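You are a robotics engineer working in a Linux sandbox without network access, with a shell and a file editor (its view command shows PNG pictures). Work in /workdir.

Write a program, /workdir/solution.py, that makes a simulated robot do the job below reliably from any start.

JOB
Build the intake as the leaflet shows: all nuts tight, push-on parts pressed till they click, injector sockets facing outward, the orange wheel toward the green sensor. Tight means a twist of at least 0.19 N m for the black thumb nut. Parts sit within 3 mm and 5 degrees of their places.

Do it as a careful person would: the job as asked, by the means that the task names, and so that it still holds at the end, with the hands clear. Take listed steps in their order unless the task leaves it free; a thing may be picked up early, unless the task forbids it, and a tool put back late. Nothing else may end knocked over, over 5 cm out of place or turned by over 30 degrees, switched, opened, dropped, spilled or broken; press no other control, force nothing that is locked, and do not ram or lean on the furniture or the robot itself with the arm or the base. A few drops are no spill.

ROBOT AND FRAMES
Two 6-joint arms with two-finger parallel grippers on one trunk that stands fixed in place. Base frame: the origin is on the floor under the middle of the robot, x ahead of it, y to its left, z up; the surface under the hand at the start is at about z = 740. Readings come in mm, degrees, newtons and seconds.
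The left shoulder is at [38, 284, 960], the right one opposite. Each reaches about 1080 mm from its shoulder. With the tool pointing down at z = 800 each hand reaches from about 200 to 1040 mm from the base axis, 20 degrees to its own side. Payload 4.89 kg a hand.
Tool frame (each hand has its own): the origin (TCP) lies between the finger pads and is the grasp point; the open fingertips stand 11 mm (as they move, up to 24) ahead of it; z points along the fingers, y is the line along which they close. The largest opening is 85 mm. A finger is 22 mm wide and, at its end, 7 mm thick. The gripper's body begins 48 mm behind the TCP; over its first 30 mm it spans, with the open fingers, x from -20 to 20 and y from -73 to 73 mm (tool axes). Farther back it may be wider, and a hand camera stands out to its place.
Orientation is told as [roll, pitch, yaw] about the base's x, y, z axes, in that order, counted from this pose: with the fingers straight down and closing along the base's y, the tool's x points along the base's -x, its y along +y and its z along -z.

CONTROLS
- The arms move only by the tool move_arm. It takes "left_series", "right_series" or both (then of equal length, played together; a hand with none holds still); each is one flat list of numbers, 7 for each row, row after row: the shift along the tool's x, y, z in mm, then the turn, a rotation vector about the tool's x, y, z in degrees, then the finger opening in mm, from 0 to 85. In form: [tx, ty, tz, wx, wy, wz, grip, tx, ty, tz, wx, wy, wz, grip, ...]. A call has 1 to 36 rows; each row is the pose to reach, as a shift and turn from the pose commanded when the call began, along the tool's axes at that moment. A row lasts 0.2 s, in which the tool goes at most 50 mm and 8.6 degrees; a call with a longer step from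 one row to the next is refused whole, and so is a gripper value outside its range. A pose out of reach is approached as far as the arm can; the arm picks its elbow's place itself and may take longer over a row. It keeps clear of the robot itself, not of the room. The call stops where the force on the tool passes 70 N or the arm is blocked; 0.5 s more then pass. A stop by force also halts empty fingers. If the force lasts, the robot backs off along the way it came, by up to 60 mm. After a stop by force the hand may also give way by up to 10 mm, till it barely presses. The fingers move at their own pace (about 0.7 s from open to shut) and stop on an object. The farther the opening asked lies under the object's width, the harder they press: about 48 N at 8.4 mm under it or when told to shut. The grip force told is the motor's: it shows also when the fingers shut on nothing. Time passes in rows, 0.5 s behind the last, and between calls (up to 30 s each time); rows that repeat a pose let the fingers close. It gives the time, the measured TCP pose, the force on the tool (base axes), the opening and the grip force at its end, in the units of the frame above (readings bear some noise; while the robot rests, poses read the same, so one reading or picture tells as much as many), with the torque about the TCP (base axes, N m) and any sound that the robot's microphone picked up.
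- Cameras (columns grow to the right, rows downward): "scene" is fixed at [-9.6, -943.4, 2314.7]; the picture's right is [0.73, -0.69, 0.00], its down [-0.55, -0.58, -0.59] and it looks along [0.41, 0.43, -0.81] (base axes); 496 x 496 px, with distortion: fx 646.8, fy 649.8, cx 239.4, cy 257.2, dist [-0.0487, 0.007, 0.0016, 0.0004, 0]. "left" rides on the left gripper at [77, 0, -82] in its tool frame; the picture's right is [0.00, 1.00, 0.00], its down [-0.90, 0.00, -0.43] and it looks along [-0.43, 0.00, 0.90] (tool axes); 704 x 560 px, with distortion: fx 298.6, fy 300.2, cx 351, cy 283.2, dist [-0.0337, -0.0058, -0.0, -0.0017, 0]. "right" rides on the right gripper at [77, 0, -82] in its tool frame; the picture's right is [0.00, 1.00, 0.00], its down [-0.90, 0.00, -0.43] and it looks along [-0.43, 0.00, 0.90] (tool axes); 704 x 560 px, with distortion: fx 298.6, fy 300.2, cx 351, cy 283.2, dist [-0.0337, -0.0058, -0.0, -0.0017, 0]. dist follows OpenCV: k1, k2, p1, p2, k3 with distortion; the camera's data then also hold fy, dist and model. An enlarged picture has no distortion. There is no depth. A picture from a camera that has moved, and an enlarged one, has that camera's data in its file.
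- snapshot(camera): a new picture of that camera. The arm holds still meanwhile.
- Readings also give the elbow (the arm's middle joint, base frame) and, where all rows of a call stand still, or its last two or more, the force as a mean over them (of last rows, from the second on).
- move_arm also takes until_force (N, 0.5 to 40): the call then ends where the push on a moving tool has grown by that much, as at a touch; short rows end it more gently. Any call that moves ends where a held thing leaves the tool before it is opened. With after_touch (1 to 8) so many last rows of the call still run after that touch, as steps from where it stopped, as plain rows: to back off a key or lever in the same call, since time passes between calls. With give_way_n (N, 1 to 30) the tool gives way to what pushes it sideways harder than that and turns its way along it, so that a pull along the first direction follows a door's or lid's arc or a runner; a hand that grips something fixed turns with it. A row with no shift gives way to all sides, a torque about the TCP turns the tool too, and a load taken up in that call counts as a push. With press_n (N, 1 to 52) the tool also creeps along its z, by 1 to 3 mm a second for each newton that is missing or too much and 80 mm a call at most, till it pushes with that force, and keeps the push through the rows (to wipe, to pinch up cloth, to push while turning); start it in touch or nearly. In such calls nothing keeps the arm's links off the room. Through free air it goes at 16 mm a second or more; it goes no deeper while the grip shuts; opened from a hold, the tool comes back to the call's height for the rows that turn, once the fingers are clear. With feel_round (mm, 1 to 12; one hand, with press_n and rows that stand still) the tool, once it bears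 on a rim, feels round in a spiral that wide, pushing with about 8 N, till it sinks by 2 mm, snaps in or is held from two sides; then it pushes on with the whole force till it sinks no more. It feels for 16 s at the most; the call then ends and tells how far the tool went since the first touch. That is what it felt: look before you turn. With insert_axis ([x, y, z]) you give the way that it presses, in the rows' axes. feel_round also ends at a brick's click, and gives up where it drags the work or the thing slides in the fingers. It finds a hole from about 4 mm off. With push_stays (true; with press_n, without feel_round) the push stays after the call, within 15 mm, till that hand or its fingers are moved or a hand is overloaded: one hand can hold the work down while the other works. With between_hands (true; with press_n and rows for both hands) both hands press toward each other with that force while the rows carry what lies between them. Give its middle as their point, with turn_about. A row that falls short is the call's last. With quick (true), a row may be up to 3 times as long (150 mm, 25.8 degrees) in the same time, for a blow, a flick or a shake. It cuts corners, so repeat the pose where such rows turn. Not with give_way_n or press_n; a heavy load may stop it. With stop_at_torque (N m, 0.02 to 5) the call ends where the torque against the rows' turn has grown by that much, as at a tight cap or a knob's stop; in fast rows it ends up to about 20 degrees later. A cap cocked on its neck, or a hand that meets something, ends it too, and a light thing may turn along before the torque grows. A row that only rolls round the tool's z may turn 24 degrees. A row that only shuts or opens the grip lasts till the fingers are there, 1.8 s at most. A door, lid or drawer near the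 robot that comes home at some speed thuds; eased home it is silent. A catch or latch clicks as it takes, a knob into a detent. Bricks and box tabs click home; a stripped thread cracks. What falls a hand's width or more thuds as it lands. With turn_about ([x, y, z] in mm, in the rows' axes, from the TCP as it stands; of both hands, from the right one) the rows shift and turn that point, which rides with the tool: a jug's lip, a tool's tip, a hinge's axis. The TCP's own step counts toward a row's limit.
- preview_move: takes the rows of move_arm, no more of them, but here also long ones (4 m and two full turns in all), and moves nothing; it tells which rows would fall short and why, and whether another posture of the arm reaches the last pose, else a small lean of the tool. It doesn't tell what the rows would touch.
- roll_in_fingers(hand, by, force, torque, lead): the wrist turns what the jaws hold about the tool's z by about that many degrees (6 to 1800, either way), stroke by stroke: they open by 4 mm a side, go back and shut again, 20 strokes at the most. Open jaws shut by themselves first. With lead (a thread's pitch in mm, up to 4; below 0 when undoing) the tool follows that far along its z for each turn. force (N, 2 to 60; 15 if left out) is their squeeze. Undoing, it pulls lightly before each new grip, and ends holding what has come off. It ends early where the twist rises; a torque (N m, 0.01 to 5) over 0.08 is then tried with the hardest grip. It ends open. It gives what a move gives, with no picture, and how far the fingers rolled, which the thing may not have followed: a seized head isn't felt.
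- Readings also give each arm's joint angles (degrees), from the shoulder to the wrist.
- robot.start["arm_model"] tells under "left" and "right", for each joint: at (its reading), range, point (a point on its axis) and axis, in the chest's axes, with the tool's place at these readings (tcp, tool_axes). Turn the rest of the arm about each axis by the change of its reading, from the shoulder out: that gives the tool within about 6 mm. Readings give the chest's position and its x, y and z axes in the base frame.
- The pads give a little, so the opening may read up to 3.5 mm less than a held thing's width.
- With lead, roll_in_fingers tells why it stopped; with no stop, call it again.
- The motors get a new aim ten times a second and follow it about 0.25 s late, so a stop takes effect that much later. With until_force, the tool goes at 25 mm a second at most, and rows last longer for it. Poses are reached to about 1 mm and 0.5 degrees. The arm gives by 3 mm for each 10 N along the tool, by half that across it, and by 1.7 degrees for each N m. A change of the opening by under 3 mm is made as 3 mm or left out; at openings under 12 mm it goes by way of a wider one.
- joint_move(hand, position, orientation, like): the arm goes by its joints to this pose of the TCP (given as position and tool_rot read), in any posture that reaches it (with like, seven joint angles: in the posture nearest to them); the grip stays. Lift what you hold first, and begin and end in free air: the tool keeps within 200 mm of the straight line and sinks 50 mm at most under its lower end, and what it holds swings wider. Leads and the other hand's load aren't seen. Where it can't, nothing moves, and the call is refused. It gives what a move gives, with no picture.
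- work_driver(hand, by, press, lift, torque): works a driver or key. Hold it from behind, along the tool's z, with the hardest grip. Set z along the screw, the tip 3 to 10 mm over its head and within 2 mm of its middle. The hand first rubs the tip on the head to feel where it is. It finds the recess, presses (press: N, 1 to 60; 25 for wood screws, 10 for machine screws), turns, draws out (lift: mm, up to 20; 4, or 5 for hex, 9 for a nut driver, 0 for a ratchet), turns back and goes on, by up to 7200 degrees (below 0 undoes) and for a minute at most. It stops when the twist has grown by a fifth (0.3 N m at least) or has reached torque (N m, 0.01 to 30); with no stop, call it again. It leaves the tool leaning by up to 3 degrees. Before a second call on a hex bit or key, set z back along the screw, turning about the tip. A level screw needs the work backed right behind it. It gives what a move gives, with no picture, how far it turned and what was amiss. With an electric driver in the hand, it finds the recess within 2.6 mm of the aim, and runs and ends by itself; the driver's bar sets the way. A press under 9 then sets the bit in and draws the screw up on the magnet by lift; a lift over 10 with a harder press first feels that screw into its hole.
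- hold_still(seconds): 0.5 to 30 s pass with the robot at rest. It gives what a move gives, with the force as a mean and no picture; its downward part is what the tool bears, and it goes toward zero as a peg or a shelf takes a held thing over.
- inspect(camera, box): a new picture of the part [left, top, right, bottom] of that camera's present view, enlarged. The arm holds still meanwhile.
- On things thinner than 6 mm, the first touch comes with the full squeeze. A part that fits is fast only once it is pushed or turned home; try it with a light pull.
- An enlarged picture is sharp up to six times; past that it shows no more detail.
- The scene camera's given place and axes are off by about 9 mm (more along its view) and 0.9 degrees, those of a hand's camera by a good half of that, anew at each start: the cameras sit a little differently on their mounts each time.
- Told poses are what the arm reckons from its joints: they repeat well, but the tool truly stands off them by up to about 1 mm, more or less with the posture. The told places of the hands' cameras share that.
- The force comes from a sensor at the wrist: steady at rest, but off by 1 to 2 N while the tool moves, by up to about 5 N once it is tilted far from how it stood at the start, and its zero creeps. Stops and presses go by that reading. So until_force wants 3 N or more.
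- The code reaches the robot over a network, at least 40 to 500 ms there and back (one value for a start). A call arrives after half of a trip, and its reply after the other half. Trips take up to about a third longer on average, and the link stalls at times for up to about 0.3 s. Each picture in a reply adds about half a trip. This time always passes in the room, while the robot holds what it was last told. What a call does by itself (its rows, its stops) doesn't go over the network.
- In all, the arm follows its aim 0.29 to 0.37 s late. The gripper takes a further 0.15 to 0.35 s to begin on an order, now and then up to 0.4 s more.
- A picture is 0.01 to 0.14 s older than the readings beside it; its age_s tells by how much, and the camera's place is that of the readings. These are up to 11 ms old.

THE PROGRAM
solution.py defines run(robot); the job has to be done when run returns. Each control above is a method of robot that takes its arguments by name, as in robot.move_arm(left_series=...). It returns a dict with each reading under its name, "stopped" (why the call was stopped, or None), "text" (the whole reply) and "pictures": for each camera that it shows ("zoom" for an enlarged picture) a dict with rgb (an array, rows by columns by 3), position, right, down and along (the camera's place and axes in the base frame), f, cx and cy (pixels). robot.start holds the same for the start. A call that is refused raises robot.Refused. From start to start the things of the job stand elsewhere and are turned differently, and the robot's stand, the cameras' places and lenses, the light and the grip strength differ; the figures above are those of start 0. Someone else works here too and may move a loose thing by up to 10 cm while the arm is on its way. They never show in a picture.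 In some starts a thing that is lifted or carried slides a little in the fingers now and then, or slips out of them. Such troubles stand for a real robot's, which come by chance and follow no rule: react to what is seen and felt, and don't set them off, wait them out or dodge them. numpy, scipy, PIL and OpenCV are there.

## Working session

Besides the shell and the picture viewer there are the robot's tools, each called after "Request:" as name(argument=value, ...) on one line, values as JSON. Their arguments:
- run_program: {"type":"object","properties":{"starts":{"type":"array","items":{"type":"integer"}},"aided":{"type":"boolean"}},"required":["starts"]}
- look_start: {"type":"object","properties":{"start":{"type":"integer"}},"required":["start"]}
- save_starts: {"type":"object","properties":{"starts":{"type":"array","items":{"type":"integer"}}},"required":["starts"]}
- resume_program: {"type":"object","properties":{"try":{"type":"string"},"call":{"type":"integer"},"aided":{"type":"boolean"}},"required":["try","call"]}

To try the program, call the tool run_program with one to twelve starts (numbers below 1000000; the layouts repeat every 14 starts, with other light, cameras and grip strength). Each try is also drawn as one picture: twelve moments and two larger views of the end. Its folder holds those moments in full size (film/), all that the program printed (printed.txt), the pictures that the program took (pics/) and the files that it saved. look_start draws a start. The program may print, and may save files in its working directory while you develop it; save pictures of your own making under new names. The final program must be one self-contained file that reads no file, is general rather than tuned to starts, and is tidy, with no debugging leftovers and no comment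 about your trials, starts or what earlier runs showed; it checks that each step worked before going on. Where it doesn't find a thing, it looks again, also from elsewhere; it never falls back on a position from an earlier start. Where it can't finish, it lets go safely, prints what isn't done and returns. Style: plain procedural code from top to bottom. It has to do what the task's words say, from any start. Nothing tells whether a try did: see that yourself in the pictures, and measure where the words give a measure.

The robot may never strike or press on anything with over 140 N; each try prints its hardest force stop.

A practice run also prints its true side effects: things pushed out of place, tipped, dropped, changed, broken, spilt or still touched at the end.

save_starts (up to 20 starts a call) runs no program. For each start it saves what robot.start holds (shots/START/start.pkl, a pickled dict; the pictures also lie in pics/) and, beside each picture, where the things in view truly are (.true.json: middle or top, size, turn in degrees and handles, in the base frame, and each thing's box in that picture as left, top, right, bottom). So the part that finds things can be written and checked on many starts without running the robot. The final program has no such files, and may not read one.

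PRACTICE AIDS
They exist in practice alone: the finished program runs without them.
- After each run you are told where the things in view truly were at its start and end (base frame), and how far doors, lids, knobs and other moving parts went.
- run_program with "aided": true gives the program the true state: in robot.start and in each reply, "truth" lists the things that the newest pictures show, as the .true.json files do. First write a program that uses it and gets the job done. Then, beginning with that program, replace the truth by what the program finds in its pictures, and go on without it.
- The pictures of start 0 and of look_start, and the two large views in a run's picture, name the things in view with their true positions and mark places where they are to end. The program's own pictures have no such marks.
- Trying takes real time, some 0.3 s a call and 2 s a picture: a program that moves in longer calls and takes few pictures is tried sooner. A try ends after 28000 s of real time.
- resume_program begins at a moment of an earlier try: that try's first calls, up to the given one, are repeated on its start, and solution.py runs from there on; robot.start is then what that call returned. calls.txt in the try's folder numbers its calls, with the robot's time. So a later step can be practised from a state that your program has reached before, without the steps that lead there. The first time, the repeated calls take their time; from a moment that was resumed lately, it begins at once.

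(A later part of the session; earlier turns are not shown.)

```bash
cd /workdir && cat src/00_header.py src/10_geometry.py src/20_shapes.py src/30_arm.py
```

```text
"""Build the intake as its leaflet shows.

The hand cameras find each part by its colours and measure it by its edges. A planner chooses the
hand and the hold, if need be by way of the other hand or the table. Each part is lined up with its
seat by sight, pressed or screwed home by force, and looked at again once it is let go.
Lengths are in mm and angles in degrees; a pose is a 4 x 4 matrix.
"""
import functools
import itertools

import cv2
import numpy as np
from scipy.spatial.transform import Rotation

TABLE = 740.0

# ---------------------------------------------------------------- geometry

X, Y, Z = np.eye(3)
inv = np.linalg.inv
norm = np.linalg.norm


def unit(v):
    v = np.asarray(v, float)
    return v / np.maximum(norm(v, axis=-1, keepdims=True), 1e-9)


def rot(degrees):
    """The rotation matrices of one or more rotation vectors."""
    return Rotation.from_rotvec(np.radians(degrees)).as_matrix()


def rotvec(R):
    return np.degrees(Rotation.from_matrix(R[..., :3, :3]).as_rotvec())


def pose(p=(0, 0, 0), R=np.eye(3)):
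    T = np.zeros(np.broadcast_shapes(np.shape(p)[:-1], np.shape(R)[:-2]) + (4, 4))
    T[..., :3, :3], T[..., :3, 3], T[..., 3, 3] = R, p, 1
    return T


def turn(degrees):
    return pose(R=rot(degrees))


def spins(step):
    return turn(np.arange(0, 360, step)[:, None] * Z)


def shifted(T, by):
    return pose(T[..., :3, 3] + by, T[..., :3, :3])


def pairs(A, B):
    """The product of each pose of A with each pose of B."""
    return (A.reshape(-1, 1, 4, 4) @ B.reshape(1, -1, 4, 4)).reshape(-1, 4, 4)


def apply(T, points):
    if T.ndim == 2:
        return np.asarray(points, float) @ T[:3, :3].T + T[:3, 3]
    return points @ T[:, :3, :3].swapaxes(1, 2) + T[:, None, :3, 3]


def angle(a, b):
    return np.degrees(np.arccos(np.clip((unit(a) * unit(b)).sum(-1), -1, 1)))


def heading(v):
    return np.degrees(np.arctan2(v[1], v[0]))


def aligning(a, b):
    """The smallest rotation that takes direction a to direction b."""
    return rot(unit(np.cross(a, b)) * angle(a, b))


def outline(half_x, half_y, corner=0):
    """Corners of a rounded rectangle, a circle if all three measures are equal."""
    if corner == 0:
        return np.array([[1, 1], [-1, 1], [-1, -1], [1, -1]]) * [half_x, half_y]
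    if half_x == half_y == corner:
        a = np.radians(np.arange(0, 360, 10))
        return corner * np.c_[np.cos(a), np.sin(a)]
    a = np.radians(np.arange(4)[:, None] * 90 + np.linspace(0, 90, 7)).ravel()
    centres = np.repeat(outline(half_x - corner, half_y - corner), 7, axis=0)
    return centres + corner * np.c_[np.cos(a), np.sin(a)]


def solid(colour, low, high, z0, z1, at=np.eye(4)):
    """A convex piece between two outlines at the heights z0 and z1 of the frame `at`."""
    a, b = apply(at, np.c_[low, np.full(len(low), z0)]), apply(at, np.c_[high, np.full(len(high), z1)])
    normals = np.vstack([unit(np.cross(np.roll(a, -1, 0) - a, b - a)), -at[:3, 2], at[:3, 2]])
    offsets = (normals * np.vstack([a, a[0], b[0]])).sum(1)
    centre = (a + b).mean(0) / 2
    return dict(colour=colour, rings=(a, b), normals=normals, offsets=offsets, centre=centre,
                radius=norm(np.vstack([a, b]) - centre, axis=1).max())


def block(colour, xs, ys, zs, corner=0, taper=0):
    half = np.array([xs[1] - xs[0], ys[1] - ys[0]]) / 2
    at = pose([np.mean(xs), np.mean(ys), 0])
    return [solid(colour, outline(*half, corner), outline(*(half - taper), corner), *zs, at)]


def bar(colour, start, end, half_x, half_y):
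    section, way = outline(half_x, half_y), np.subtract(end, start)
    return [solid(colour, section, section, -half_y, norm(way) + half_y, pose(start, aligning(Z, way)))]


def lathe(colour, profile, at=(0, 0, 0), axis=Z):
    """The pieces of a turned shape, from its (height, radius) profile."""
    frame = pose(at, aligning(Z, axis))
    return [solid(colour, outline(r0, r0, r0), outline(r1, r1, r1), z0, z1, frame)
            for (z0, r0), (z1, r1) in zip(profile, profile[1:]) if z1 > z0]


def ring(colour, radius, at, facing=1):
    """A hole or a painted disc on a face that looks up (1) or down (-1)."""
    return [dict(colour=colour, hole=np.c_[outline(radius, radius, radius), np.zeros(36)] + at,
                 at=np.array(at, float), size=radius, normal=Z * facing)]


def edge_samples(pieces, step):
    """Points on all edges: place, direction and the normals of the two faces that meet there."""
    rows = []
    for piece in pieces:
        if 'hole' in piece:
            a = piece['hole'][::1 if piece['size'] > 3 * step else 2]
            n = np.tile(piece['normal'], (len(a), 1))
            rows.append(np.stack([a, unit(np.roll(a, -1, 0) - np.roll(a, 1, 0)), n, n], 1))
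            continue
        (a, b), n = piece['rings'], piece['normals']
        sides = n[:-2]
        for start, end, n1, n2 in ((a, np.roll(a, -1, 0), sides, sides * 0 + n[-2]),
                                   (b, np.roll(b, -1, 0), sides, sides * 0 + n[-1]),
                                   (a, b, sides, np.roll(sides, 1, 0))):
            steps = norm(end - start, axis=1) / step
            marks = np.cumsum(steps) if end is not b else np.cumsum(np.ceil(steps))
            s = np.arange(0.5, marks[-1])
            i = np.searchsorted(marks, s)
            t = (marks[i] - s) / np.diff(marks, prepend=0)[i]
            rows.append(np.stack([end[i] + (start - end)[i] * t[:, None], unit(end - start)[i], n1[i], n2[i]], 1))
    return np.concatenate(rows)


def depth_in(pieces, points):
    """How far each point lies inside the pieces; below zero outside."""
    return np.max([(p['offsets'] - points @ p['normals'].T).min(1) for p in pieces], axis=0)


def surface_samples(pieces, step):
    """Points spread over the outer surface, with their normals and colours."""
    solids = [p for p in pieces if 'rings' in p]
    random = np.random.default_rng(0)
    points, normals, colours = [], [], []
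    for piece in solids:
        a, b = piece['rings']
        a2, b2, count = np.roll(a, -1, 0), np.roll(b, -1, 0), len(a)
        triangles = np.concatenate([np.stack(t, 1) for t in (
            (a, a2, b), (a2, b2, b), (a, a2, a * 0 + a.mean(0)), (b, b2, b * 0 + b.mean(0)))])
        faces = np.r_[np.arange(count), np.arange(count), [count] * count, [count + 1] * count]
        area = np.cumsum(norm(np.cross(*(triangles[:, 1:] - triangles[:, :1]).swapaxes(0, 1)), axis=1)) / 2
        i = np.searchsorted(area, np.arange(0.5 * step ** 2, area[-1], step ** 2))
        points.append((random.dirichlet([1, 1, 1], len(i))[:, :, None] * triangles[i]).sum(1))
        normals.append(piece['normals'][faces[i]])
        colours += [piece['colour']] * len(i)
    points, normals, colours = np.vstack(points), np.vstack(normals), np.array(colours, dtype=object)
    for piece in pieces:
        if 'hole' in piece:
            offset = points - piece['at']
            colours[(abs(offset[:, 2]) < 0.1) & (norm(offset, axis=1) < piece['size'])] = piece['colour']
    outer = depth_in(solids, points + 0.2 * normals) < 0
    return points[outer], normals[outer], colours[outer]


def hidden(solids, points, eye):
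    """Which of the points the solids hide from the eye."""
    result = np.zeros(len(points), bool)
    rays = eye - points
    directions = unit(rays)
    for piece in solids:
        offset = piece['centre'] - points
        along = np.maximum((offset * directions).sum(1), 0)
        i = np.flatnonzero(~result & ((offset ** 2).sum(1) - along ** 2 < piece['radius'] ** 2))
        if len(i):
            room = piece['offsets'] - 0.15 - points[i] @ piece['normals'].T
            rate = rays[i] @ piece['normals'].T + 1e-9
            t = room / rate
            result[i] = np.where(rate < 0, t, 0).max(1).clip(0) < np.where(rate > 0, t, 1).min(1).clip(None, 1)
    return result
# ---------------------------------------------------------------- the kit
# Each part's frame lies in the middle of its underside, turned as it is when fitted.
# The base's x points from the injector bosses to the tray, its y to the left.

ROW = (96, 32, -32, -96)
BOSS_X = -78
RAIL_STUDS = [(-106, 64), (-106, -64)]
COVER_STUDS = [(-16, 168), (-16, -168)]


def base_pieces():
    pieces = block('steel', (-121, 51.5), (-185, 185), (0, 10))
    pieces += block('slate', (-44, 44), (-138, 138), (42.5, 46.5), 17)
    for y in ROW:
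        pieces += lathe('slate', [(10, 13), (26, 13)], (BOSS_X, y, 0)) + ring('dark', 6.2, (BOSS_X, y, 26))
        pieces += lathe('dark', [(10, 23.7), (16, 23.7), (16, 21.5), (42.5, 21.5)], (0, y, 0))
        pieces += ring('dark', 18.2, (0, y, 46.5))
    for s in (1, -1):
        pieces += block('slate', sorted((s * 40, s * 44)), (-121, 121), (46.5, 62))
        pieces += block('slate', (-27, 27), sorted((s * 134, s * 138)), (46.5, 62))
    for studs, top in ((RAIL_STUDS, 80.4), (COVER_STUDS, 62.2)):
        tip = top + (12.2 if studs is RAIL_STUDS else 10.3)
        for x, y in studs:
            pieces += lathe('steel', [(10, 7), (top, 7), (top, 3), (tip - 2, 3), (tip, 1.8)], (x, y, 0))
    return pieces


def cover_pieces():
    pieces = block('dark', (-44, 44), (-134.5, 134.5), (0, 42), 19, 11)
    pieces += lathe('steel', [(42, 24), (48, 24), (48, 20), (56.5, 20), (58, 18.6)]) + ring('dark', 14.8, (0, 0, 58))
    pieces += block('steel', (-11, 11), (68, 96), (42, 45)) + lathe('steel', [(45, 3.4), (51, 3.4), (52, 2.4)], (0, 82, 0))
    pieces += lathe('brass', [(42, 10), (45, 10), (45, 4.9), (52, 4.9), (53, 3.9)], (0, -82, 0))
    for x, y in COVER_STUDS:
        pieces += block('steel', (x - 11, x + 11), sorted((y * 0.77, y * 178 / 168)), (0, 4)) + ring('dark', 3.4, (x, y, 4))
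    return pieces


def rail_pieces():
    pieces = block('red', (-9.5, 9.5), (-110, 110), (9.7, 27))
    pieces += lathe('blue', [(-133, 4), (-129.5, 5.8), (-118, 5.8), (-118, 7.6), (116, 7.6)], (0, 0, 18), Y)
    for y in ROW:
        pieces += lathe('red', [(0, 9), (9.7, 9)], (0, y, 0))
    for _, y in RAIL_STUDS:
        pieces += block('red', (-38, -9), (y - 10, y + 10), (20.5, 27), 2) + ring('dark', 3.5, (-28, y, 27))
    return pieces


def trumpet_pieces(colour, top):
    return (lathe(colour, [(0, 17.7), (8, 17.7), (8, 21), (11, 21), (11, 18), (top - 12, 18), (top - 4, 20.3),
                           (top - 2, 25), (top, 25)]) + ring(colour, 22, (0, 0, top)))


PIECES = {
    'base': base_pieces(),
    'cover': cover_pieces(),
    'rail': rail_pieces(),
    'leaflet': [solid('white', outline(94, 213) + (94, 0), outline(2, 213) + (154, 0), 0, 263)],
    'holder': block('white', (-92, 92), (-20, 20), (0, 14))
    + [ring('slate', 6.8, (x, 0, 14))[0] for x in (-69, -23, 23, 69)],
    'injector': lathe('chrome', [(0, 4.7), (1.3, 6), (10, 6), (10, 8.5), (21, 8.5)])
    + lathe('yellow', [(21, 8.5), (38, 8.5), (40, 7)]) + lathe('chrome', [(40, 5), (50.6, 5), (52, 3.7)])
    + block('dark', (-18.8, -6), (-6.3, 6.3), (26, 37)),
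    'nut': lathe('dark', [(0, 7.2), (4.2, 7.2), (4.2, 11.6), (14.3, 11.6), (15, 11)]) + ring('dark', 4.1, (0, 0, 15))
    + ring('dark', 4.1, (0, 0, 0), -1),
    'blue trumpet': trumpet_pieces('blue', 54),
    'silver trumpet': trumpet_pieces('steel', 36),
    'green sensor': lathe('brass', [(0, 9.5), (9, 9.5)]) + lathe('green', [(9, 8.5), (24, 8.5), (26, 7)])
    + ring('dark', 4.5, (0, 0, 26)) + ring('dark', 5.2, (0, 0, 0), -1),
    'grey sensor': block('slate', (-10, 10), (-14, 14), (0, 17.3), 2) + block('dark', (-4.6, 4.6), (-5.6, 5.6), (17.3, 25))
    + ring('dark', 3.8, (0, 0, 0), -1),
    'restrictor': lathe('white', [(0, 24.5), (13, 24.5), (17, 19.1), (39.4, 13.7), (44.2, 14.6), (49.1, 23.5), (53, 23.5),
                                  (53, 19.2), (61.4, 19.2), (62, 17.5)]) + ring('steel', 21.5, (0, 0, 0), -1)
    + ring('steel', 15.5, (0, 0, 62)),
    'throttle': lathe('steel', [(0, 24.3), (27, 24.3), (27, 19.8), (35, 19.8), (37, 18.5)]) + ring('brass', 15.3, (0, 0, 37))
    + lathe('orange', [(-33.8, 12.7), (-28.8, 12.7)], (0, 0, 19), Y),
    'filter': lathe('dark', [(0, 24.9), (11, 24.9), (11, 28.6), (15, 28.6)]) + lathe('maroon', [(15, 27.6), (51, 22.6)])
    + lathe('steel', [(51, 23.2), (54, 23.2)]),
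}

# How a thing can rest on the table, as (tilt of its axis, spin about it); the likeliest come first.
UPRIGHT, UPSIDE_DOWN = (0, 0), (180, 0)
RESTS = {
    'injector': [(tilt, spin) for tilt in (90, 78, 102) for spin in (97, -97)] + [UPRIGHT],
    'nut': [UPRIGHT, UPSIDE_DOWN, (90, 0)],
    'rail': [UPRIGHT, UPSIDE_DOWN, (90, 0)],
    'blue trumpet': [UPRIGHT, UPSIDE_DOWN, (85, 0)],
    'silver trumpet': [UPRIGHT, UPSIDE_DOWN, (81, 0)],
    'green sensor': [(93, 0), UPRIGHT, UPSIDE_DOWN],
    'grey sensor': [(90, 0), (90, 90), UPRIGHT],
    'restrictor': [(91, 0), UPRIGHT, UPSIDE_DOWN],
    'throttle': [UPRIGHT, UPSIDE_DOWN, (90, 25), (90, 155), (90, -45), (90, -135)],
    'filter': [UPRIGHT, UPSIDE_DOWN, (98, 0)],
}
ROUND = ('nut', 'blue trumpet', 'silver trumpet', 'green sensor', 'restrictor', 'filter')


def fingertip(opening):
    """How far the fingertips stand ahead of the TCP."""
    return np.sqrt(57.15 ** 2 - (opening / 2 - 6.4) ** 2) - 33.3


def pad_pieces(opening):
    pieces, h, tip = [], opening / 2, fingertip(opening)
    for s in (1, -1):
        for inner, outer in ((0, 1.4), (1.4, 6.6)):
            pieces += block('steel', (-11, 11), sorted((s * (h + inner), s * (h + outer))), (tip - 37.5, tip - 3.7))
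        pieces += [solid('steel', outline(11, 3.3), outline(7, 3.3), tip - 3.7, tip, pose(s * (h + 3.3) * Y))]
    return pieces


@functools.lru_cache(None)
def gripper_pieces(opening):
    pieces, h, tip = pad_pieces(opening), opening / 2, fingertip(opening)
    for s in (1, -1):
        knuckle, heel = (0, s * (h + 7.5), tip - 42.5), (0, s * (h + 25), tip - 48.5)
        pieces += block('dark', (-8, 8), sorted((s * (h + 6.6), s * (h + 13.2))), (tip - 42, tip - 10))
        pieces += bar('dark', knuckle, heel, 14, 6.5) + bar('dark', (0, s * 13, -77), knuckle, 17.5, 6.3)
        pieces += bar('dark', (0, s * 58, -75), heel, 14, 8)
    return pieces + block('dark', (-20, 20), (-38, 38), (-80, -48))


WRIST_PIECES = (lathe('dark', [(-190, 41), (-80, 38), (-70, 30)]) + block('dark', (-57, -35), (-20, 20), (-125, -83))
                + block('dark', (35, 75), (-7, 7), (-124, -93)) + block('dark', (64, 102), (-15, 15), (-113, -75)))


@functools.lru_cache(None)
def model(kind):
    """What the cameras and the planner need to know about one kind of thing."""
    pieces = PIECES[kind]
    solids = [p for p in pieces if 'rings' in p]
    corners = np.vstack([r for p in solids for r in p['rings']])
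    centre = (corners.min(0) + corners.max(0)) / 2
    radius = norm(corners - centre, axis=1).max()
    points, normals, colours = surface_samples(pieces, radius / 30)
    random = np.random.default_rng(0)
    shares = {c: np.mean(colours == c) for c in sorted(set(colours))}
    chance = np.array([shares[c] for c in colours]) ** -0.5
    spots = random.choice(len(points), 120, replace=False, p=chance / chance.sum())
    outward = unit(random.normal(size=(70, 3)))
    rests = np.array([turn(tilt * Y) @ turn(spin * Z) for tilt, spin in RESTS.get(kind, [UPRIGHT])])
    rests = rests @ pose(-centre)
    return dict(solids=solids, corners=corners, centre=centre, radius=radius, skin=points,
                edges=edge_samples(pieces, min(3.01, 0.5 + radius / 50)),
                spots=points[spots], normals=normals[spots], colours=[list(SHADES).index(c) for c in colours[spots]],
                halo=corners[(corners @ outward.T).argmax(0)] + (3 + radius / 25) * outward, outward=outward,
                rests=shifted(rests, -apply(rests, corners)[..., 2].min(1)[:, None] * Z))
# ---------------------------------------------------------------- the arms

world = {}
DOWN = np.diag([-1.0, 1, -1])
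JOINT_LOW, JOINT_HIGH = np.array([[-160, -90, 8, -58, 15, -170], [160, 105, 156, 265, 165, 170]])
BALL_RADII = np.array([65, 65, 60, 50, 50, 55, 55, 55, 55, 35, 70, 45])


class Trouble(Exception):
    """A step did not work."""


def dot(a, b):
    return (a * b).sum(-1)


def swung(ahead, pitch):
    return ahead * np.sin(pitch)[..., None] + Z * np.cos(pitch)[..., None]


def joints_for(hand, T):
    """The joint angles for tool poses; the elbow reads zero where a pose is out of reach."""
    side, x, z = hand['side'], T[..., :3, 0], T[..., :3, 2]
    wrist = T[..., :3, 3] - 242 * z - hand['shoulder']
    pan = np.arctan2(wrist[..., 1], wrist[..., 0]) + side * np.arcsin(134 / norm(wrist[..., :2], axis=-1).clip(134))
    ahead = np.stack([np.cos(pan), np.sin(pan), 0 * pan], -1)
    across = np.cross(Z, ahead)
    link = unit(np.cross(z, across))
    out, up = dot(wrist - 100 * link, ahead), (wrist - 100 * link)[..., 2]
    elbow = np.arccos(np.clip((out ** 2 + up ** 2 - 425 ** 2 - 392 ** 2) / (2 * 425 * 392), -1, 1))
    lift = np.arctan2(out, up) - np.arctan2(392 * np.sin(elbow), 425 + 392 * np.cos(elbow))
    return np.degrees(np.stack([-side * pan, lift, elbow, lift + elbow + np.arctan2(link[..., 2], dot(link, ahead)),
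                                np.arccos(np.clip(-side * dot(z, across), -1, 1)),
                                np.arctan2(side * dot(x, np.cross(z, link)), -dot(x, link))], -1))


def arm_at(hand, joints):
    """The tool poses for joint angles, and the centres of the balls that stand for the arm."""
    side, (pan, lift, elbow, bend, swing, roll) = hand['side'], np.radians(joints).T
    ahead = np.stack([np.cos(pan), -side * np.sin(pan), 0 * pan], -1)
    inward = -side * np.cross(Z, ahead)
    knee = hand['shoulder'] + 425 * swung(ahead, lift)
    forearm, link = 392 * swung(ahead, lift + elbow), swung(ahead, lift + elbow - bend + np.pi / 2)
    wrist = knee + forearm + 134 * inward + 100 * link
    z = side * np.cross(link, inward) * np.sin(swing)[..., None] + inward * np.cos(swing)[..., None]
    x = side * np.cross(z, link) * np.sin(roll)[..., None] - link * np.cos(roll)[..., None]
    balls = [(hand['shoulder'] + knee) / 2 + 138 * inward, knee + 138 * inward, knee, knee + 0.4 * forearm,
             knee + 0.7 * forearm, knee + forearm, wrist - 100 * link, wrist, wrist + 100 * z,
             wrist + 148 * z + 83 * x, wrist + 180 * z, wrist + 235 * z]
    return pose(wrist + 242 * z, np.stack([x, np.cross(z, x), z], -1)), np.stack(balls, -2)


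def in_range(joints):
    return ((joints > JOINT_LOW) & (joints < JOINT_HIGH)).all(-1)


def arm_balls(hand, T):
    return arm_at(hand, joints_for(hand, T))[1]


def arm_gap(a, b, count=len(BALL_RADII)):
    """The least distance between two arms, by their first `count` balls."""
    gaps = norm(a[..., :, None, :] - b[..., None, :, :], axis=-1) - BALL_RADII[:, None] - BALL_RADII
    gaps[..., count:, count:] = np.inf
    return gaps.min((-1, -2))


def other(hand):
    return next(h for h in world['hands'] if h is not hand)


def take_readings(reply):
    for hand in world['hands']:
        name = hand['name']
        axes = Rotation.from_euler('xyz', reply[name + '_tool_rot'], degrees=True).as_matrix() @ DOWN
        hand.update(tool=pose(reply[name + '_position'], axes), opening=reply[name + '_gripper_width'],
                    force=np.array(reply.get(name + '_mean force') or reply[name + '_contact_force']))
    return reply


def between(A, B, shares):
    shares = np.asarray(shares)[..., None]
    return pose(A[:3, 3] + shares * (B - A)[:3, 3], A[:3, :3] @ rot(shares * rotvec(inv(A) @ B)))


def line(A, B, step=30):
    """Rows along the straight way from one pose to another."""
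    count = int(max(norm((B - A)[:3, 3]) / step, norm(rotvec(inv(A) @ B)) / 7)) + 1
    return between(A, B, np.arange(1, count + 1) / count)


def joint_way(hand, A, B):
    """Rows along which all joints turn evenly from one pose to another."""
    poses = arm_at(hand, np.linspace(joints_for(hand, A), joints_for(hand, B), 400))[0]
    steps = inv(poses[:-1]) @ poses[1:]
    rows = np.cumsum(np.maximum(norm(steps[:, :3, 3], axis=1) / 35, norm(rotvec(steps), axis=1) / 7))
    return np.concatenate([poses[np.searchsorted(rows, np.arange(1, rows[-1]))], [B]])


def send(hand, poses, **options):
    """Play poses as rows. Gives the reason if the robot stopped on the way."""
    for start in range(0, len(poses), 24):
        batch = np.array(poses[start:start + 24])
        steps = inv(hand['aim']) @ batch
        rows = np.c_[steps[:, :3, 3], rotvec(steps), np.full(len(steps), hand['grip'])]
        reply = take_readings(world['robot'].move_arm(**{hand['name'] + '_series': rows.ravel().tolist()}, **options))
        hand['aim'] = hand['tool'] if reply['stopped'] else batch[-1]
        if hand['held'] and hand['opening'] < hand['width'] - 6:
            raise Trouble(f'the {hand["held"]["kind"]} slipped out')
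        if reply['stopped']:
            return reply['stopped']
    return None


def glide(hand, poses):
    """Move through free air, and bring the reckoned aim in line with the readings."""
    length = norm((poses[-1] - hand['aim'])[:3, 3]) + 3 * norm(rotvec(inv(hand['aim']) @ poses[-1]))
    stopped = send(hand, [*poses, poses[-1]])
    miss = norm((hand['tool'] - poses[-1])[:3, 3])
    hand['aim'] = between(hand['aim'], hand['tool'], min(1, 0.35 + length / 200 + (miss > 3)))
    if stopped or miss > 15:
        raise Trouble(f'the {hand["name"]} arm did not get through: {stopped}')


def move_straight(hand, T, step=25):
    glide(hand, line(hand['aim'], T, step))


def feel_to(hand, T, force):
    """Move slowly towards a pose. Tells whether the hand touched something on the way."""
    return send(hand, line(hand['aim'], T, 4), until_force=force) is not None


def set_grip(hand, opening):
    if abs(opening - hand['grip']) > 0.5:
        hand['grip'] = float(np.clip(opening, 0, 85))
        send(hand, [hand['aim']] * 5)
```

```bash
cd /workdir && cat src/40_vision.py src/45_finding.py
```

```text
# ---------------------------------------------------------------- vision

CAMERA = pose([76.7, 0, -82], rot(-25.55 * Y) @ rot(90 * Z))

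# Each shade as log(red / green), log(blue / green) and log(brightness), all against the table's wood.
SHADES = {
    'wood': (0, 0, 0), 'shadow': (0.02, -0.03, -0.45), 'dark': (-0.07, 0.19, -1.15), 'slate': (-0.1, 0.22, -0.5),
    'steel': (-0.09, 0.19, -0.1), 'white': (-0.07, 0.16, 0.3), 'red': (0.95, 0.1, -0.3), 'maroon': (0.9, 0.2, -1),
    'blue': (-0.45, 0.72, -0.3), 'green': (-0.65, -0.3, -0.45), 'yellow': (0.13, -0.8, 0), 'orange': (0.5, -0.7, -0.25),
    'brass': (0.02, -0.36, -0.4), 'felt': (-0.36, -0.03, -0.2), 'chrome': (-0.1, 0.22, -0.5),
}
SHADE_POINTS = np.array(list(SHADES.values()), np.float32) * np.float32([1, 1, 0.3])
UNSEEN = len(SHADES)
AGREEMENT = 2 * np.exp(-((SHADE_POINTS[:, None] - SHADE_POINTS) ** 2).sum(2) / 0.1) - 1
AGREEMENT[:, :2] = -1, -0.7
AGREEMENT[-1, :2] = -0.6, 0.4
AGREEMENT = np.c_[AGREEMENT, np.zeros(UNSEEN)]
BARE = np.r_[1, 1, np.full(UNSEEN - 2, -1), 0]


def make_view(picture, hand):
    """A picture without distortion, with the poses of its camera and of the tool."""
    rgb, f, centre = picture['rgb'], picture['f'], np.array([picture['cx'], picture['cy']])
    if picture.get('dist') is not None:
        given, wanted = (np.array([[f, 0, centre[0]], [0, fy, centre[1]], [0, 0, 1]]) for fy in (picture['fy'], f))
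        rgb = cv2.undistort(rgb, given, np.array(picture['dist'], float), None, wanted)
    axes = Rotation.from_matrix(np.column_stack([picture[k] for k in ('right', 'down', 'along')])).as_matrix()
    tool = pose(picture['position'], axes) @ inv(CAMERA)
    return dict(rgb=rgb, f=f, centre=centre, camera=tool @ hand['mount'], tool=tool, grippers=[])


def project(view, points):
    local = (points - view['camera'][:3, 3]) @ view['camera'][:3, :3]
    return local[..., :2] * (view['f'] / np.maximum(local[..., 2:], 1)) + view['centre']


def inside(view, pixels, margin=0):
    return ((pixels >= margin) & (pixels < np.subtract(view['rgb'].shape[1::-1], margin))).all(-1)


def lookup(view, image, points):
    """The values of an image with an UNSEEN border at the pixels of the points."""
    pixels = project(view, points) + 0.5
    rows, columns = (np.clip(pixels[..., 1 - k], 0, image.shape[k] - 1).astype(int) for k in (0, 1))
    return image[rows, columns]


def blot_out(view, image, solids, T, margin):
    """Mark as UNSEEN what the solids cover."""
    for piece in solids:
        points = apply(T, np.vstack(piece['rings']))
        if ((points - view['camera'][:3, 3]) @ view['camera'][:3, 2]).min() > 10:
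            hull = cv2.convexHull(project(view, points).round().astype(np.int32))
            cv2.fillConvexPoly(image, hull, UNSEEN)
            cv2.polylines(image, [hull], True, UNSEEN, 2 * margin + 1)


def shades(view):
    """The shade of each pixel; UNSEEN at the border and on the grippers."""
    if 'shades' not in view:
        logs = np.log(cv2.blur(view['rgb'], (3, 3)).astype(np.float32) + 2)
        r, g, b = logs[::4, ::4].reshape(-1, 3).T
        wooden = (abs(r - g - 0.19) < 0.15) & (abs(g - b - 0.38) < 0.17) & (g > 4.2)
        if wooden.mean() > 0.03:
            world['wood'] = np.median(np.c_[r, g, b][wooden], axis=0)
        r, g, b = cv2.split(logs - world['wood'])
        features = np.dstack([r - g, b - g, 0.3 * np.maximum(np.maximum(r, g), b)])
        image = (features @ SHADE_POINTS.T - (SHADE_POINTS ** 2).sum(1) / 2).argmax(2).astype(np.uint8)
        image[:2] = image[-2:] = image[:, :2] = image[:, -2:] = UNSEEN
        for solids, T in view['grippers']:
            blot_out(view, image, solids, T, 3)
        view['shades'] = image
    return view['shades']


def unexplained(view, known):
    """The shades of a view without the things that are known."""
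    image = shades(view).copy()
    for thing in known:
        blot_out(view, image, model(thing['kind'])['solids'], thing['pose'], 1)
    return image


def colour_scores(kind, poses, views, images):
    """For each pose, how well the thing's colours and the bare table around it match: -1 to 1."""
    m = model(kind)
    centres = (poses @ np.r_[m['centre'], 1])[:, :3]
    sums = np.zeros((4, len(poses)))
    for view, image in zip(views, images):
        shown = np.flatnonzero(inside(view, project(view, centres), -40))
        for i in np.array_split(shown, 1 + len(shown) // 1000):
            way = view['camera'][:3, 3] - centres[i]
            near = np.minimum(1.5, 350 / norm(way, axis=1)) ** 2
            way = np.einsum('nij,ni->nj', poses[i, :3, :3], unit(way))
            shade = lookup(view, image, apply(poses[i], m['spots']))
            facing = np.maximum(way @ m['normals'].T, 0)
            weight = facing * (shade != UNSEEN) * (near / facing.sum(1))[:, None]
            sums[:2, i] += (weight * AGREEMENT[m['colours'], shade]).sum(1), weight.sum(1)
            shade = lookup(view, image, apply(poses[i], m['halo']))
            weight = (abs(way @ m['outward'].T) < 0.3) * (shade != UNSEEN) * near[:, None] / 21
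            sums[2:, i] += (weight * BARE[shade]).sum(1), weight.sum(1)
    seen = sums[1] / (sums[1] + 0.2)
    return seen * (0.7 * sums[0] / (sums[1] + 1e-6) + 0.3 * sums[2] / (sums[3] + 0.1))


def same_pose(kind, A, B, mm, degrees):
    centre = np.r_[model(kind)['centre'], 1]
    turned = angle(A[..., :3, 2], B[..., :3, 2])
    if kind not in ROUND:
        spun = angle(A[..., :3, 0], B[..., :3, 0])
        turned = np.maximum(turned, np.minimum(spun, 180 - spun) if kind in ('grey sensor', 'holder') else spun)
    return (norm((A - B) @ centre, axis=-1) < mm) & (turned < degrees)


def places_on_table(step):
    (x0, y0), (x1, y1) = world['table']
    return np.stack(np.meshgrid(np.arange(x0, x1, step), np.arange(y0, y1, step), TABLE), -1).reshape(-1, 3)


def colour_search(kind, views, images, allowed, rests, count):
    """The best-matching different poses of a thing at rest on the table, with their scores."""
    m = model(kind)
    step = 2.5 + m['radius'] / 20
    main = list(SHADES).index('yellow') if kind == 'injector' else np.bincount(m['colours']).argmax()
    places = places_on_table(step)
    places = places[allowed(places)]
    probes = places + apply(rests[0], m['centre'])
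    votes, voters = np.zeros((2, len(places)))
    for view, image in zip(views, images):
        mask = cv2.morphologyEx((AGREEMENT[main][image] > 0.3).astype(np.uint8), cv2.MORPH_OPEN, np.ones((3, 3)))
        width = int(view['f'] / 350 * (4 + (25 if 'trumpet' in kind else m['radius'] / 5)))
        seen = lookup(view, image, probes) != UNSEEN
        votes += seen * lookup(view, cv2.dilate(mask, np.ones((width, width))), probes)
        voters += seen
    places = places[(votes > 0.5 * voters) | (voters < (kind == 'leaflet'))]
    symmetric = [kind in ROUND and abs(rest[2, 2]) > 0.99 for rest in rests]
    turned = np.concatenate([pairs(spins(360 if s else 12 if step > 5 else 20), r) for r, s in zip(rests, symmetric)])
    poses = pairs(pose(places), turned[turned[:, 0, 0] > 0.85] if kind == 'leaflet' else turned)
    scores = colour_scores(kind, poses, views, images)
    found, random = [], np.random.default_rng(0)
    while len(poses) and len(found) < count:
        T = poses[scores.argmax()]
        crowded = sum(same_pose(kind, earlier, T, m['radius'], 181) for _, earlier in found) > 1
        kept = ~same_pose(kind, poses, T, *((m['radius'], 181) if crowded else (2.5 * step, 45)))
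        poses, scores = poses[kept], scores[kept]
        for scale in (1, 0.6, 0.3):
            jitter = np.r_[[[0, 0, 0]], random.uniform(-scale, scale, (60, 3))]
            centre = apply(T, m['centre'])
            tried = pose(centre + jitter * [step, step, 0], rot(12 * jitter[:, 2:] * Z)) @ pose(-centre) @ T
            tried_scores = colour_scores(kind, tried, views, images)
            T = tried[tried_scores.argmax()]
        found.append((tried_scores.max(), T))
    return sorted(found, key=lambda item: -item[0])


def visible_edges(m, T, view, known):
    """The edge samples of a model that a view shows."""
    eye, edges = view['camera'][:3, 3], m['edges']
    way = apply(inv(T), eye) - edges[:, 0]
    a, b, bend = ((u * v).sum(1) for u, v in ((way, edges[:, 2]), (way, edges[:, 3]), (edges[:, 2], edges[:, 3])))
    edges = edges[(a * b < 0) | ((a > 0) & (b > 0) & ((bend < 0.8) | (bend > 0.99999)))]
    edges = edges[inside(view, project(view, apply(T, edges[:, 0])), 8)]
    edges = edges[::1 + len(edges) // 900]
    for solids, at in [(m['solids'], T)] + view['grippers'] + [(model(t['kind'])['solids'], t['pose']) for t in known]:
        edges = edges[~hidden(solids, apply(inv(at) @ T, edges[:, 0]), apply(inv(at), eye))]
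    return edges


def tone(view):
    if 'tone' not in view:
        view['tone'] = cv2.GaussianBlur(np.sqrt(view['rgb'].astype(np.float32)), (0, 0), 0.8)
    return view['tone']


def edge_scores(edges, poses, view, tolerance):
    """For each pose, how well the edges lie on edges of the picture that run the same way."""
    u, v = (cv2.Sobel(tone(view), -1, k, 1 - k, scale=1 / 8) for k in (1, 0))
    u, v = (cv2.transform(product, np.ones((1, 3))) for product in (u * u - v * v, 2 * u * v))
    size = cv2.magnitude(u, v) + 1e-6
    size /= np.minimum(np.sqrt(size) / 0.4, 1)
    blur = 0.5 + tolerance * view['f'] / norm(apply(poses[0], edges[0, 0]) - view['camera'][:3, 3])
    field = cv2.GaussianBlur(cv2.merge([u / size, v / size]), (0, 0), blur).view(np.complex64)[..., 0]
    scores = []
    for batch in np.array_split(poses, 1 + len(poses) // 1000):
        points = apply(batch, edges[:, 0])
        way = (project(view, apply(batch, edges[:, 0] + 0.1 * edges[:, 1])) - project(view, points)) @ [1, 1j]
        scores.append(-(lookup(view, field, points) * way.conj() / way).real.mean(1))
    return np.concatenate(scores)


def edge_offsets(view, points, directions, reach):
    """The direction across each edge, how far along it the picture has an edge, and how clearly."""
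    rays = points - view['camera'][:3, 3]
    across = unit(np.cross(directions, rays))
    pixels = project(view, points)
    normal = (project(view, points + 0.1 * across) - pixels) * 10
    scale = norm(normal, axis=1)
    normal /= scale[:, None]
    half = max(3.0, reach * np.median(scale))
    stride = max(0.5, half / 20)
    s = np.arange(-half - 2 * stride, half + 2.1 * stride, stride)
    line = pixels[:, None] + s[:, None] * normal[:, None]
    profile = sum(cv2.remap(tone(view), (line + k * normal[:, None, ::-1] * [1, -1]).astype(np.float32), None,
                            cv2.INTER_LINEAR, borderMode=cv2.BORDER_REPLICATE) for k in (-2, 0, 2)) / 3
    slope = norm(profile[:, 2:] - profile[:, :-2], axis=2) / max(1, stride)
    before, middle, after, s = slope[:, :-2], slope[:, 1:-1], slope[:, 2:], s[2:-2]
    merit = (middle > before) * (middle >= after) * np.minimum(middle, 0.5) * np.exp(-1.5 * (s / half) ** 2)
    best = np.arange(len(points)), merit.argmax(1)
    peak = (before - after)[best] / np.minimum((before - 2 * middle + after)[best], -1e-6) / 2
    offset = s[best[1]] + stride * np.clip(peak, -1, 1)
    return across, offset / scale, np.clip(middle[best] / 0.4, 0, 1) * (merit[best] > 0.08), scale


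def descend(m, T, expected, give, axes, views, edges, reaches):
    """Move a pose onto the edges in the views, held near the expected one; gives it and its quality."""
    frame = np.kron(np.eye(2), axes)
    stiffness = frame @ np.diag(np.asarray(give, float) ** -2) @ frame.T
    count = max(40, sum(len(e) for e in edges))
    for reach in reaches:
        centre = apply(T, m['centre'])
        drift = np.r_[centre - apply(expected, m['centre']), rotvec(T[:3, :3] @ expected[:3, :3].T)]
        normal, right, quality = stiffness.copy(), -stiffness @ drift, 0
        for view, samples in zip(views, edges):
            if len(samples):
                points = apply(T, samples[:, 0])
                across, offset, strength, scale = edge_offsets(view, points, samples[:, 1] @ T[:3, :3].T, reach)
                rows = np.c_[across, np.radians(np.cross(points - centre, across))]
                weight = 700 / count * strength / (1 + (offset / np.maximum(0.4 * reach, 0.6 / scale)) ** 2)
                normal += rows.T @ (rows * weight[:, None])
                right += rows.T @ (offset * weight)
                quality += (strength * np.exp(-(offset / np.maximum(0.35, 0.9 / scale)) ** 2)).sum() / count
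        step = np.linalg.solve(normal, right)
        T = pose(centre + step[:3], rot(step[3:])) @ pose(-centre) @ T
    return T, quality


def fit_edges(m, expected, views, give, known=(), axes=np.eye(3), count=0, tolerance=0.5):
    """The pose that fits the edges best, and the share of edges that it matches.

    `give` tells how far the thing may have shifted and turned, along and about `axes`. Besides the
    expected pose, `count` poses within twice that range are tried; one has to be right to the `tolerance`.
    """
    edges = [visible_edges(m, expected, view, known) for view in views]
    starts = [expected]
    if count:
        moves = np.random.default_rng(0).uniform(-2, 2, (count, 6)) * give @ np.kron(np.eye(2), axes.T)
        centre = apply(expected, m['centre'])
        poses = pose(centre + moves[:, :3], rot(moves[:, 3:])) @ pose(-centre) @ expected
        scores = np.zeros(count)
        for view, samples in zip(views, edges):
            if len(samples) > 10:
                scores += len(samples) * edge_scores(samples[::1 + len(samples) // 120], poses, view, tolerance)
        starts += list(poses[np.argsort(-scores)[:6]])
    few = [e[::1 + len(e) // 250] for e in edges]
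    rough = [descend(m, T, expected, give, axes, views, few, np.geomspace(4 * tolerance, 0.8, 4)) for T in starts]
    T = max(rough, key=lambda fit: fit[1])[0]
    edges = [visible_edges(m, T, view, known) for view in views]
    return descend(m, T, expected, give, axes, views, edges, (1, 0.7, 0.6, 0.5))


def camera_mount(view, opening, give, count):
    """Where the camera truly sits on its hand, from a picture of the finger pads."""
    pads, eye = pad_pieces(opening), view['camera']
    m = dict(solids=pads, edges=edge_samples([p for p in pads if p['radius'] > 15], 0.5), centre=CAMERA[:3, 3])
    T, quality = fit_edges(m, view['tool'], [view], (give, give, 1.8 * give, 0.25, 0.25, 0.25), (), eye[:3, :3], count)
    return inv(T) @ eye, quality
# ---------------------------------------------------------------- finding the things

KIT = {'base': 1, 'leaflet': 1, 'cover': 1, 'holder': 1, 'rail': 1, 'blue trumpet': 2, 'filter': 1, 'injector': 4,
       'green sensor': 1, 'restrictor': 1, 'throttle': 1, 'silver trumpet': 2, 'grey sensor': 1, 'nut': 4}
LEAST_MERIT = {'base': 0.75, 'leaflet': 0.6, 'injector': 0.55, 'throttle': 0.7}


def find_table(views):
    """The lowest and highest x and y of the table top, as far as the views show it."""
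    grid = np.stack(np.meshgrid(np.arange(250, 1400, 5.0), np.arange(-1100, 1100, 5.0), TABLE, indexing='ij'), -1)[:, :, 0]
    seen = np.array([lookup(view, shades(view), grid) for view in views])
    wood = ((seen == 0).sum(0) > 0.3 * (seen != UNSEEN).sum(0)).astype(np.uint8)
    labels = cv2.connectedComponents(cv2.morphologyEx(wood, cv2.MORPH_OPEN, np.ones((5, 5))))[1]
    top = grid[(labels > 0) & (np.bincount(labels.ravel())[labels] > 1500)][:, :2]
    return np.percentile(top, [0.2, 99.8], axis=0)


def on_table(points, margin=0):
    low, high = world['table']
    return ((points[..., :2] > low + margin) & (points[..., :2] < high - margin)).all(-1)


def centre_of(thing):
    return apply(thing['pose'], model(thing['kind'])['centre'])


def overlap(kind, T, known):
    """How deep a thing at this pose would stand in the known things."""
    m = model(kind)
    points, centre = apply(T, m['spots']), apply(T, m['centre'])
    near = [t for t in known if norm(centre_of(t) - centre) < m['radius'] + model(t['kind'])['radius']]
    return max([depth_in(model(t['kind'])['solids'], apply(inv(t['pose']), points)).max() for t in near], default=-1)


def nearest_views(views, kind, T, count):
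    """The views that show the most of a thing."""
    points = apply(T, model(kind)['spots'])
    detail = [np.mean(lookup(view, shades(view), points) != UNSEEN) * view['f'] / norm(view['camera'][:3, 3] - T[:3, 3])
              for view in views]
    return [views[i] for i in np.argsort(detail)[::-1][:count] if detail[i] > 0.05]


def on_the_table(kind, T):
    return shifted(T, (TABLE - apply(T, model(kind)['corners'])[:, 2].min()) * Z)


def fit_resting(kind, T, views, known, shift):
    """Fit a thing that rests on the table and lies within about twice `shift` of a pose."""
    m, tilt = model(kind), 3 if kind == 'injector' else 0.7
    for size in (shift, max(1, shift / 4)):
        give = size, size, 0.1, tilt, tilt, min(8, 100 * size / m['radius'])
        T, quality = fit_edges(m, on_the_table(kind, T), views, give, known, count=600, tolerance=max(0.5, size / 4))
    return on_the_table(kind, T), quality


def search(kind, views, known, allowed, rests, count):
    """Where things of a kind may lie on the table, the likeliest first, as (merit, pose)."""
    images = [unexplained(view, known) for view in views]
    found = []
    for score, T in colour_search(kind, views, images, allowed, rests, count):
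        best = nearest_views(views, kind, T, 3)
        if score > 0.25 and best:
            T, quality = fit_resting(kind, T, best, known, 2 + model(kind)['radius'] / 35)
            score = colour_scores(kind, T[None], views, images)[0]
            found.append((score + quality - np.clip(overlap(kind, T, known) - 3, 0, 10) / 10, T, score, quality))
    return sorted(found, key=lambda item: -item[0])
```

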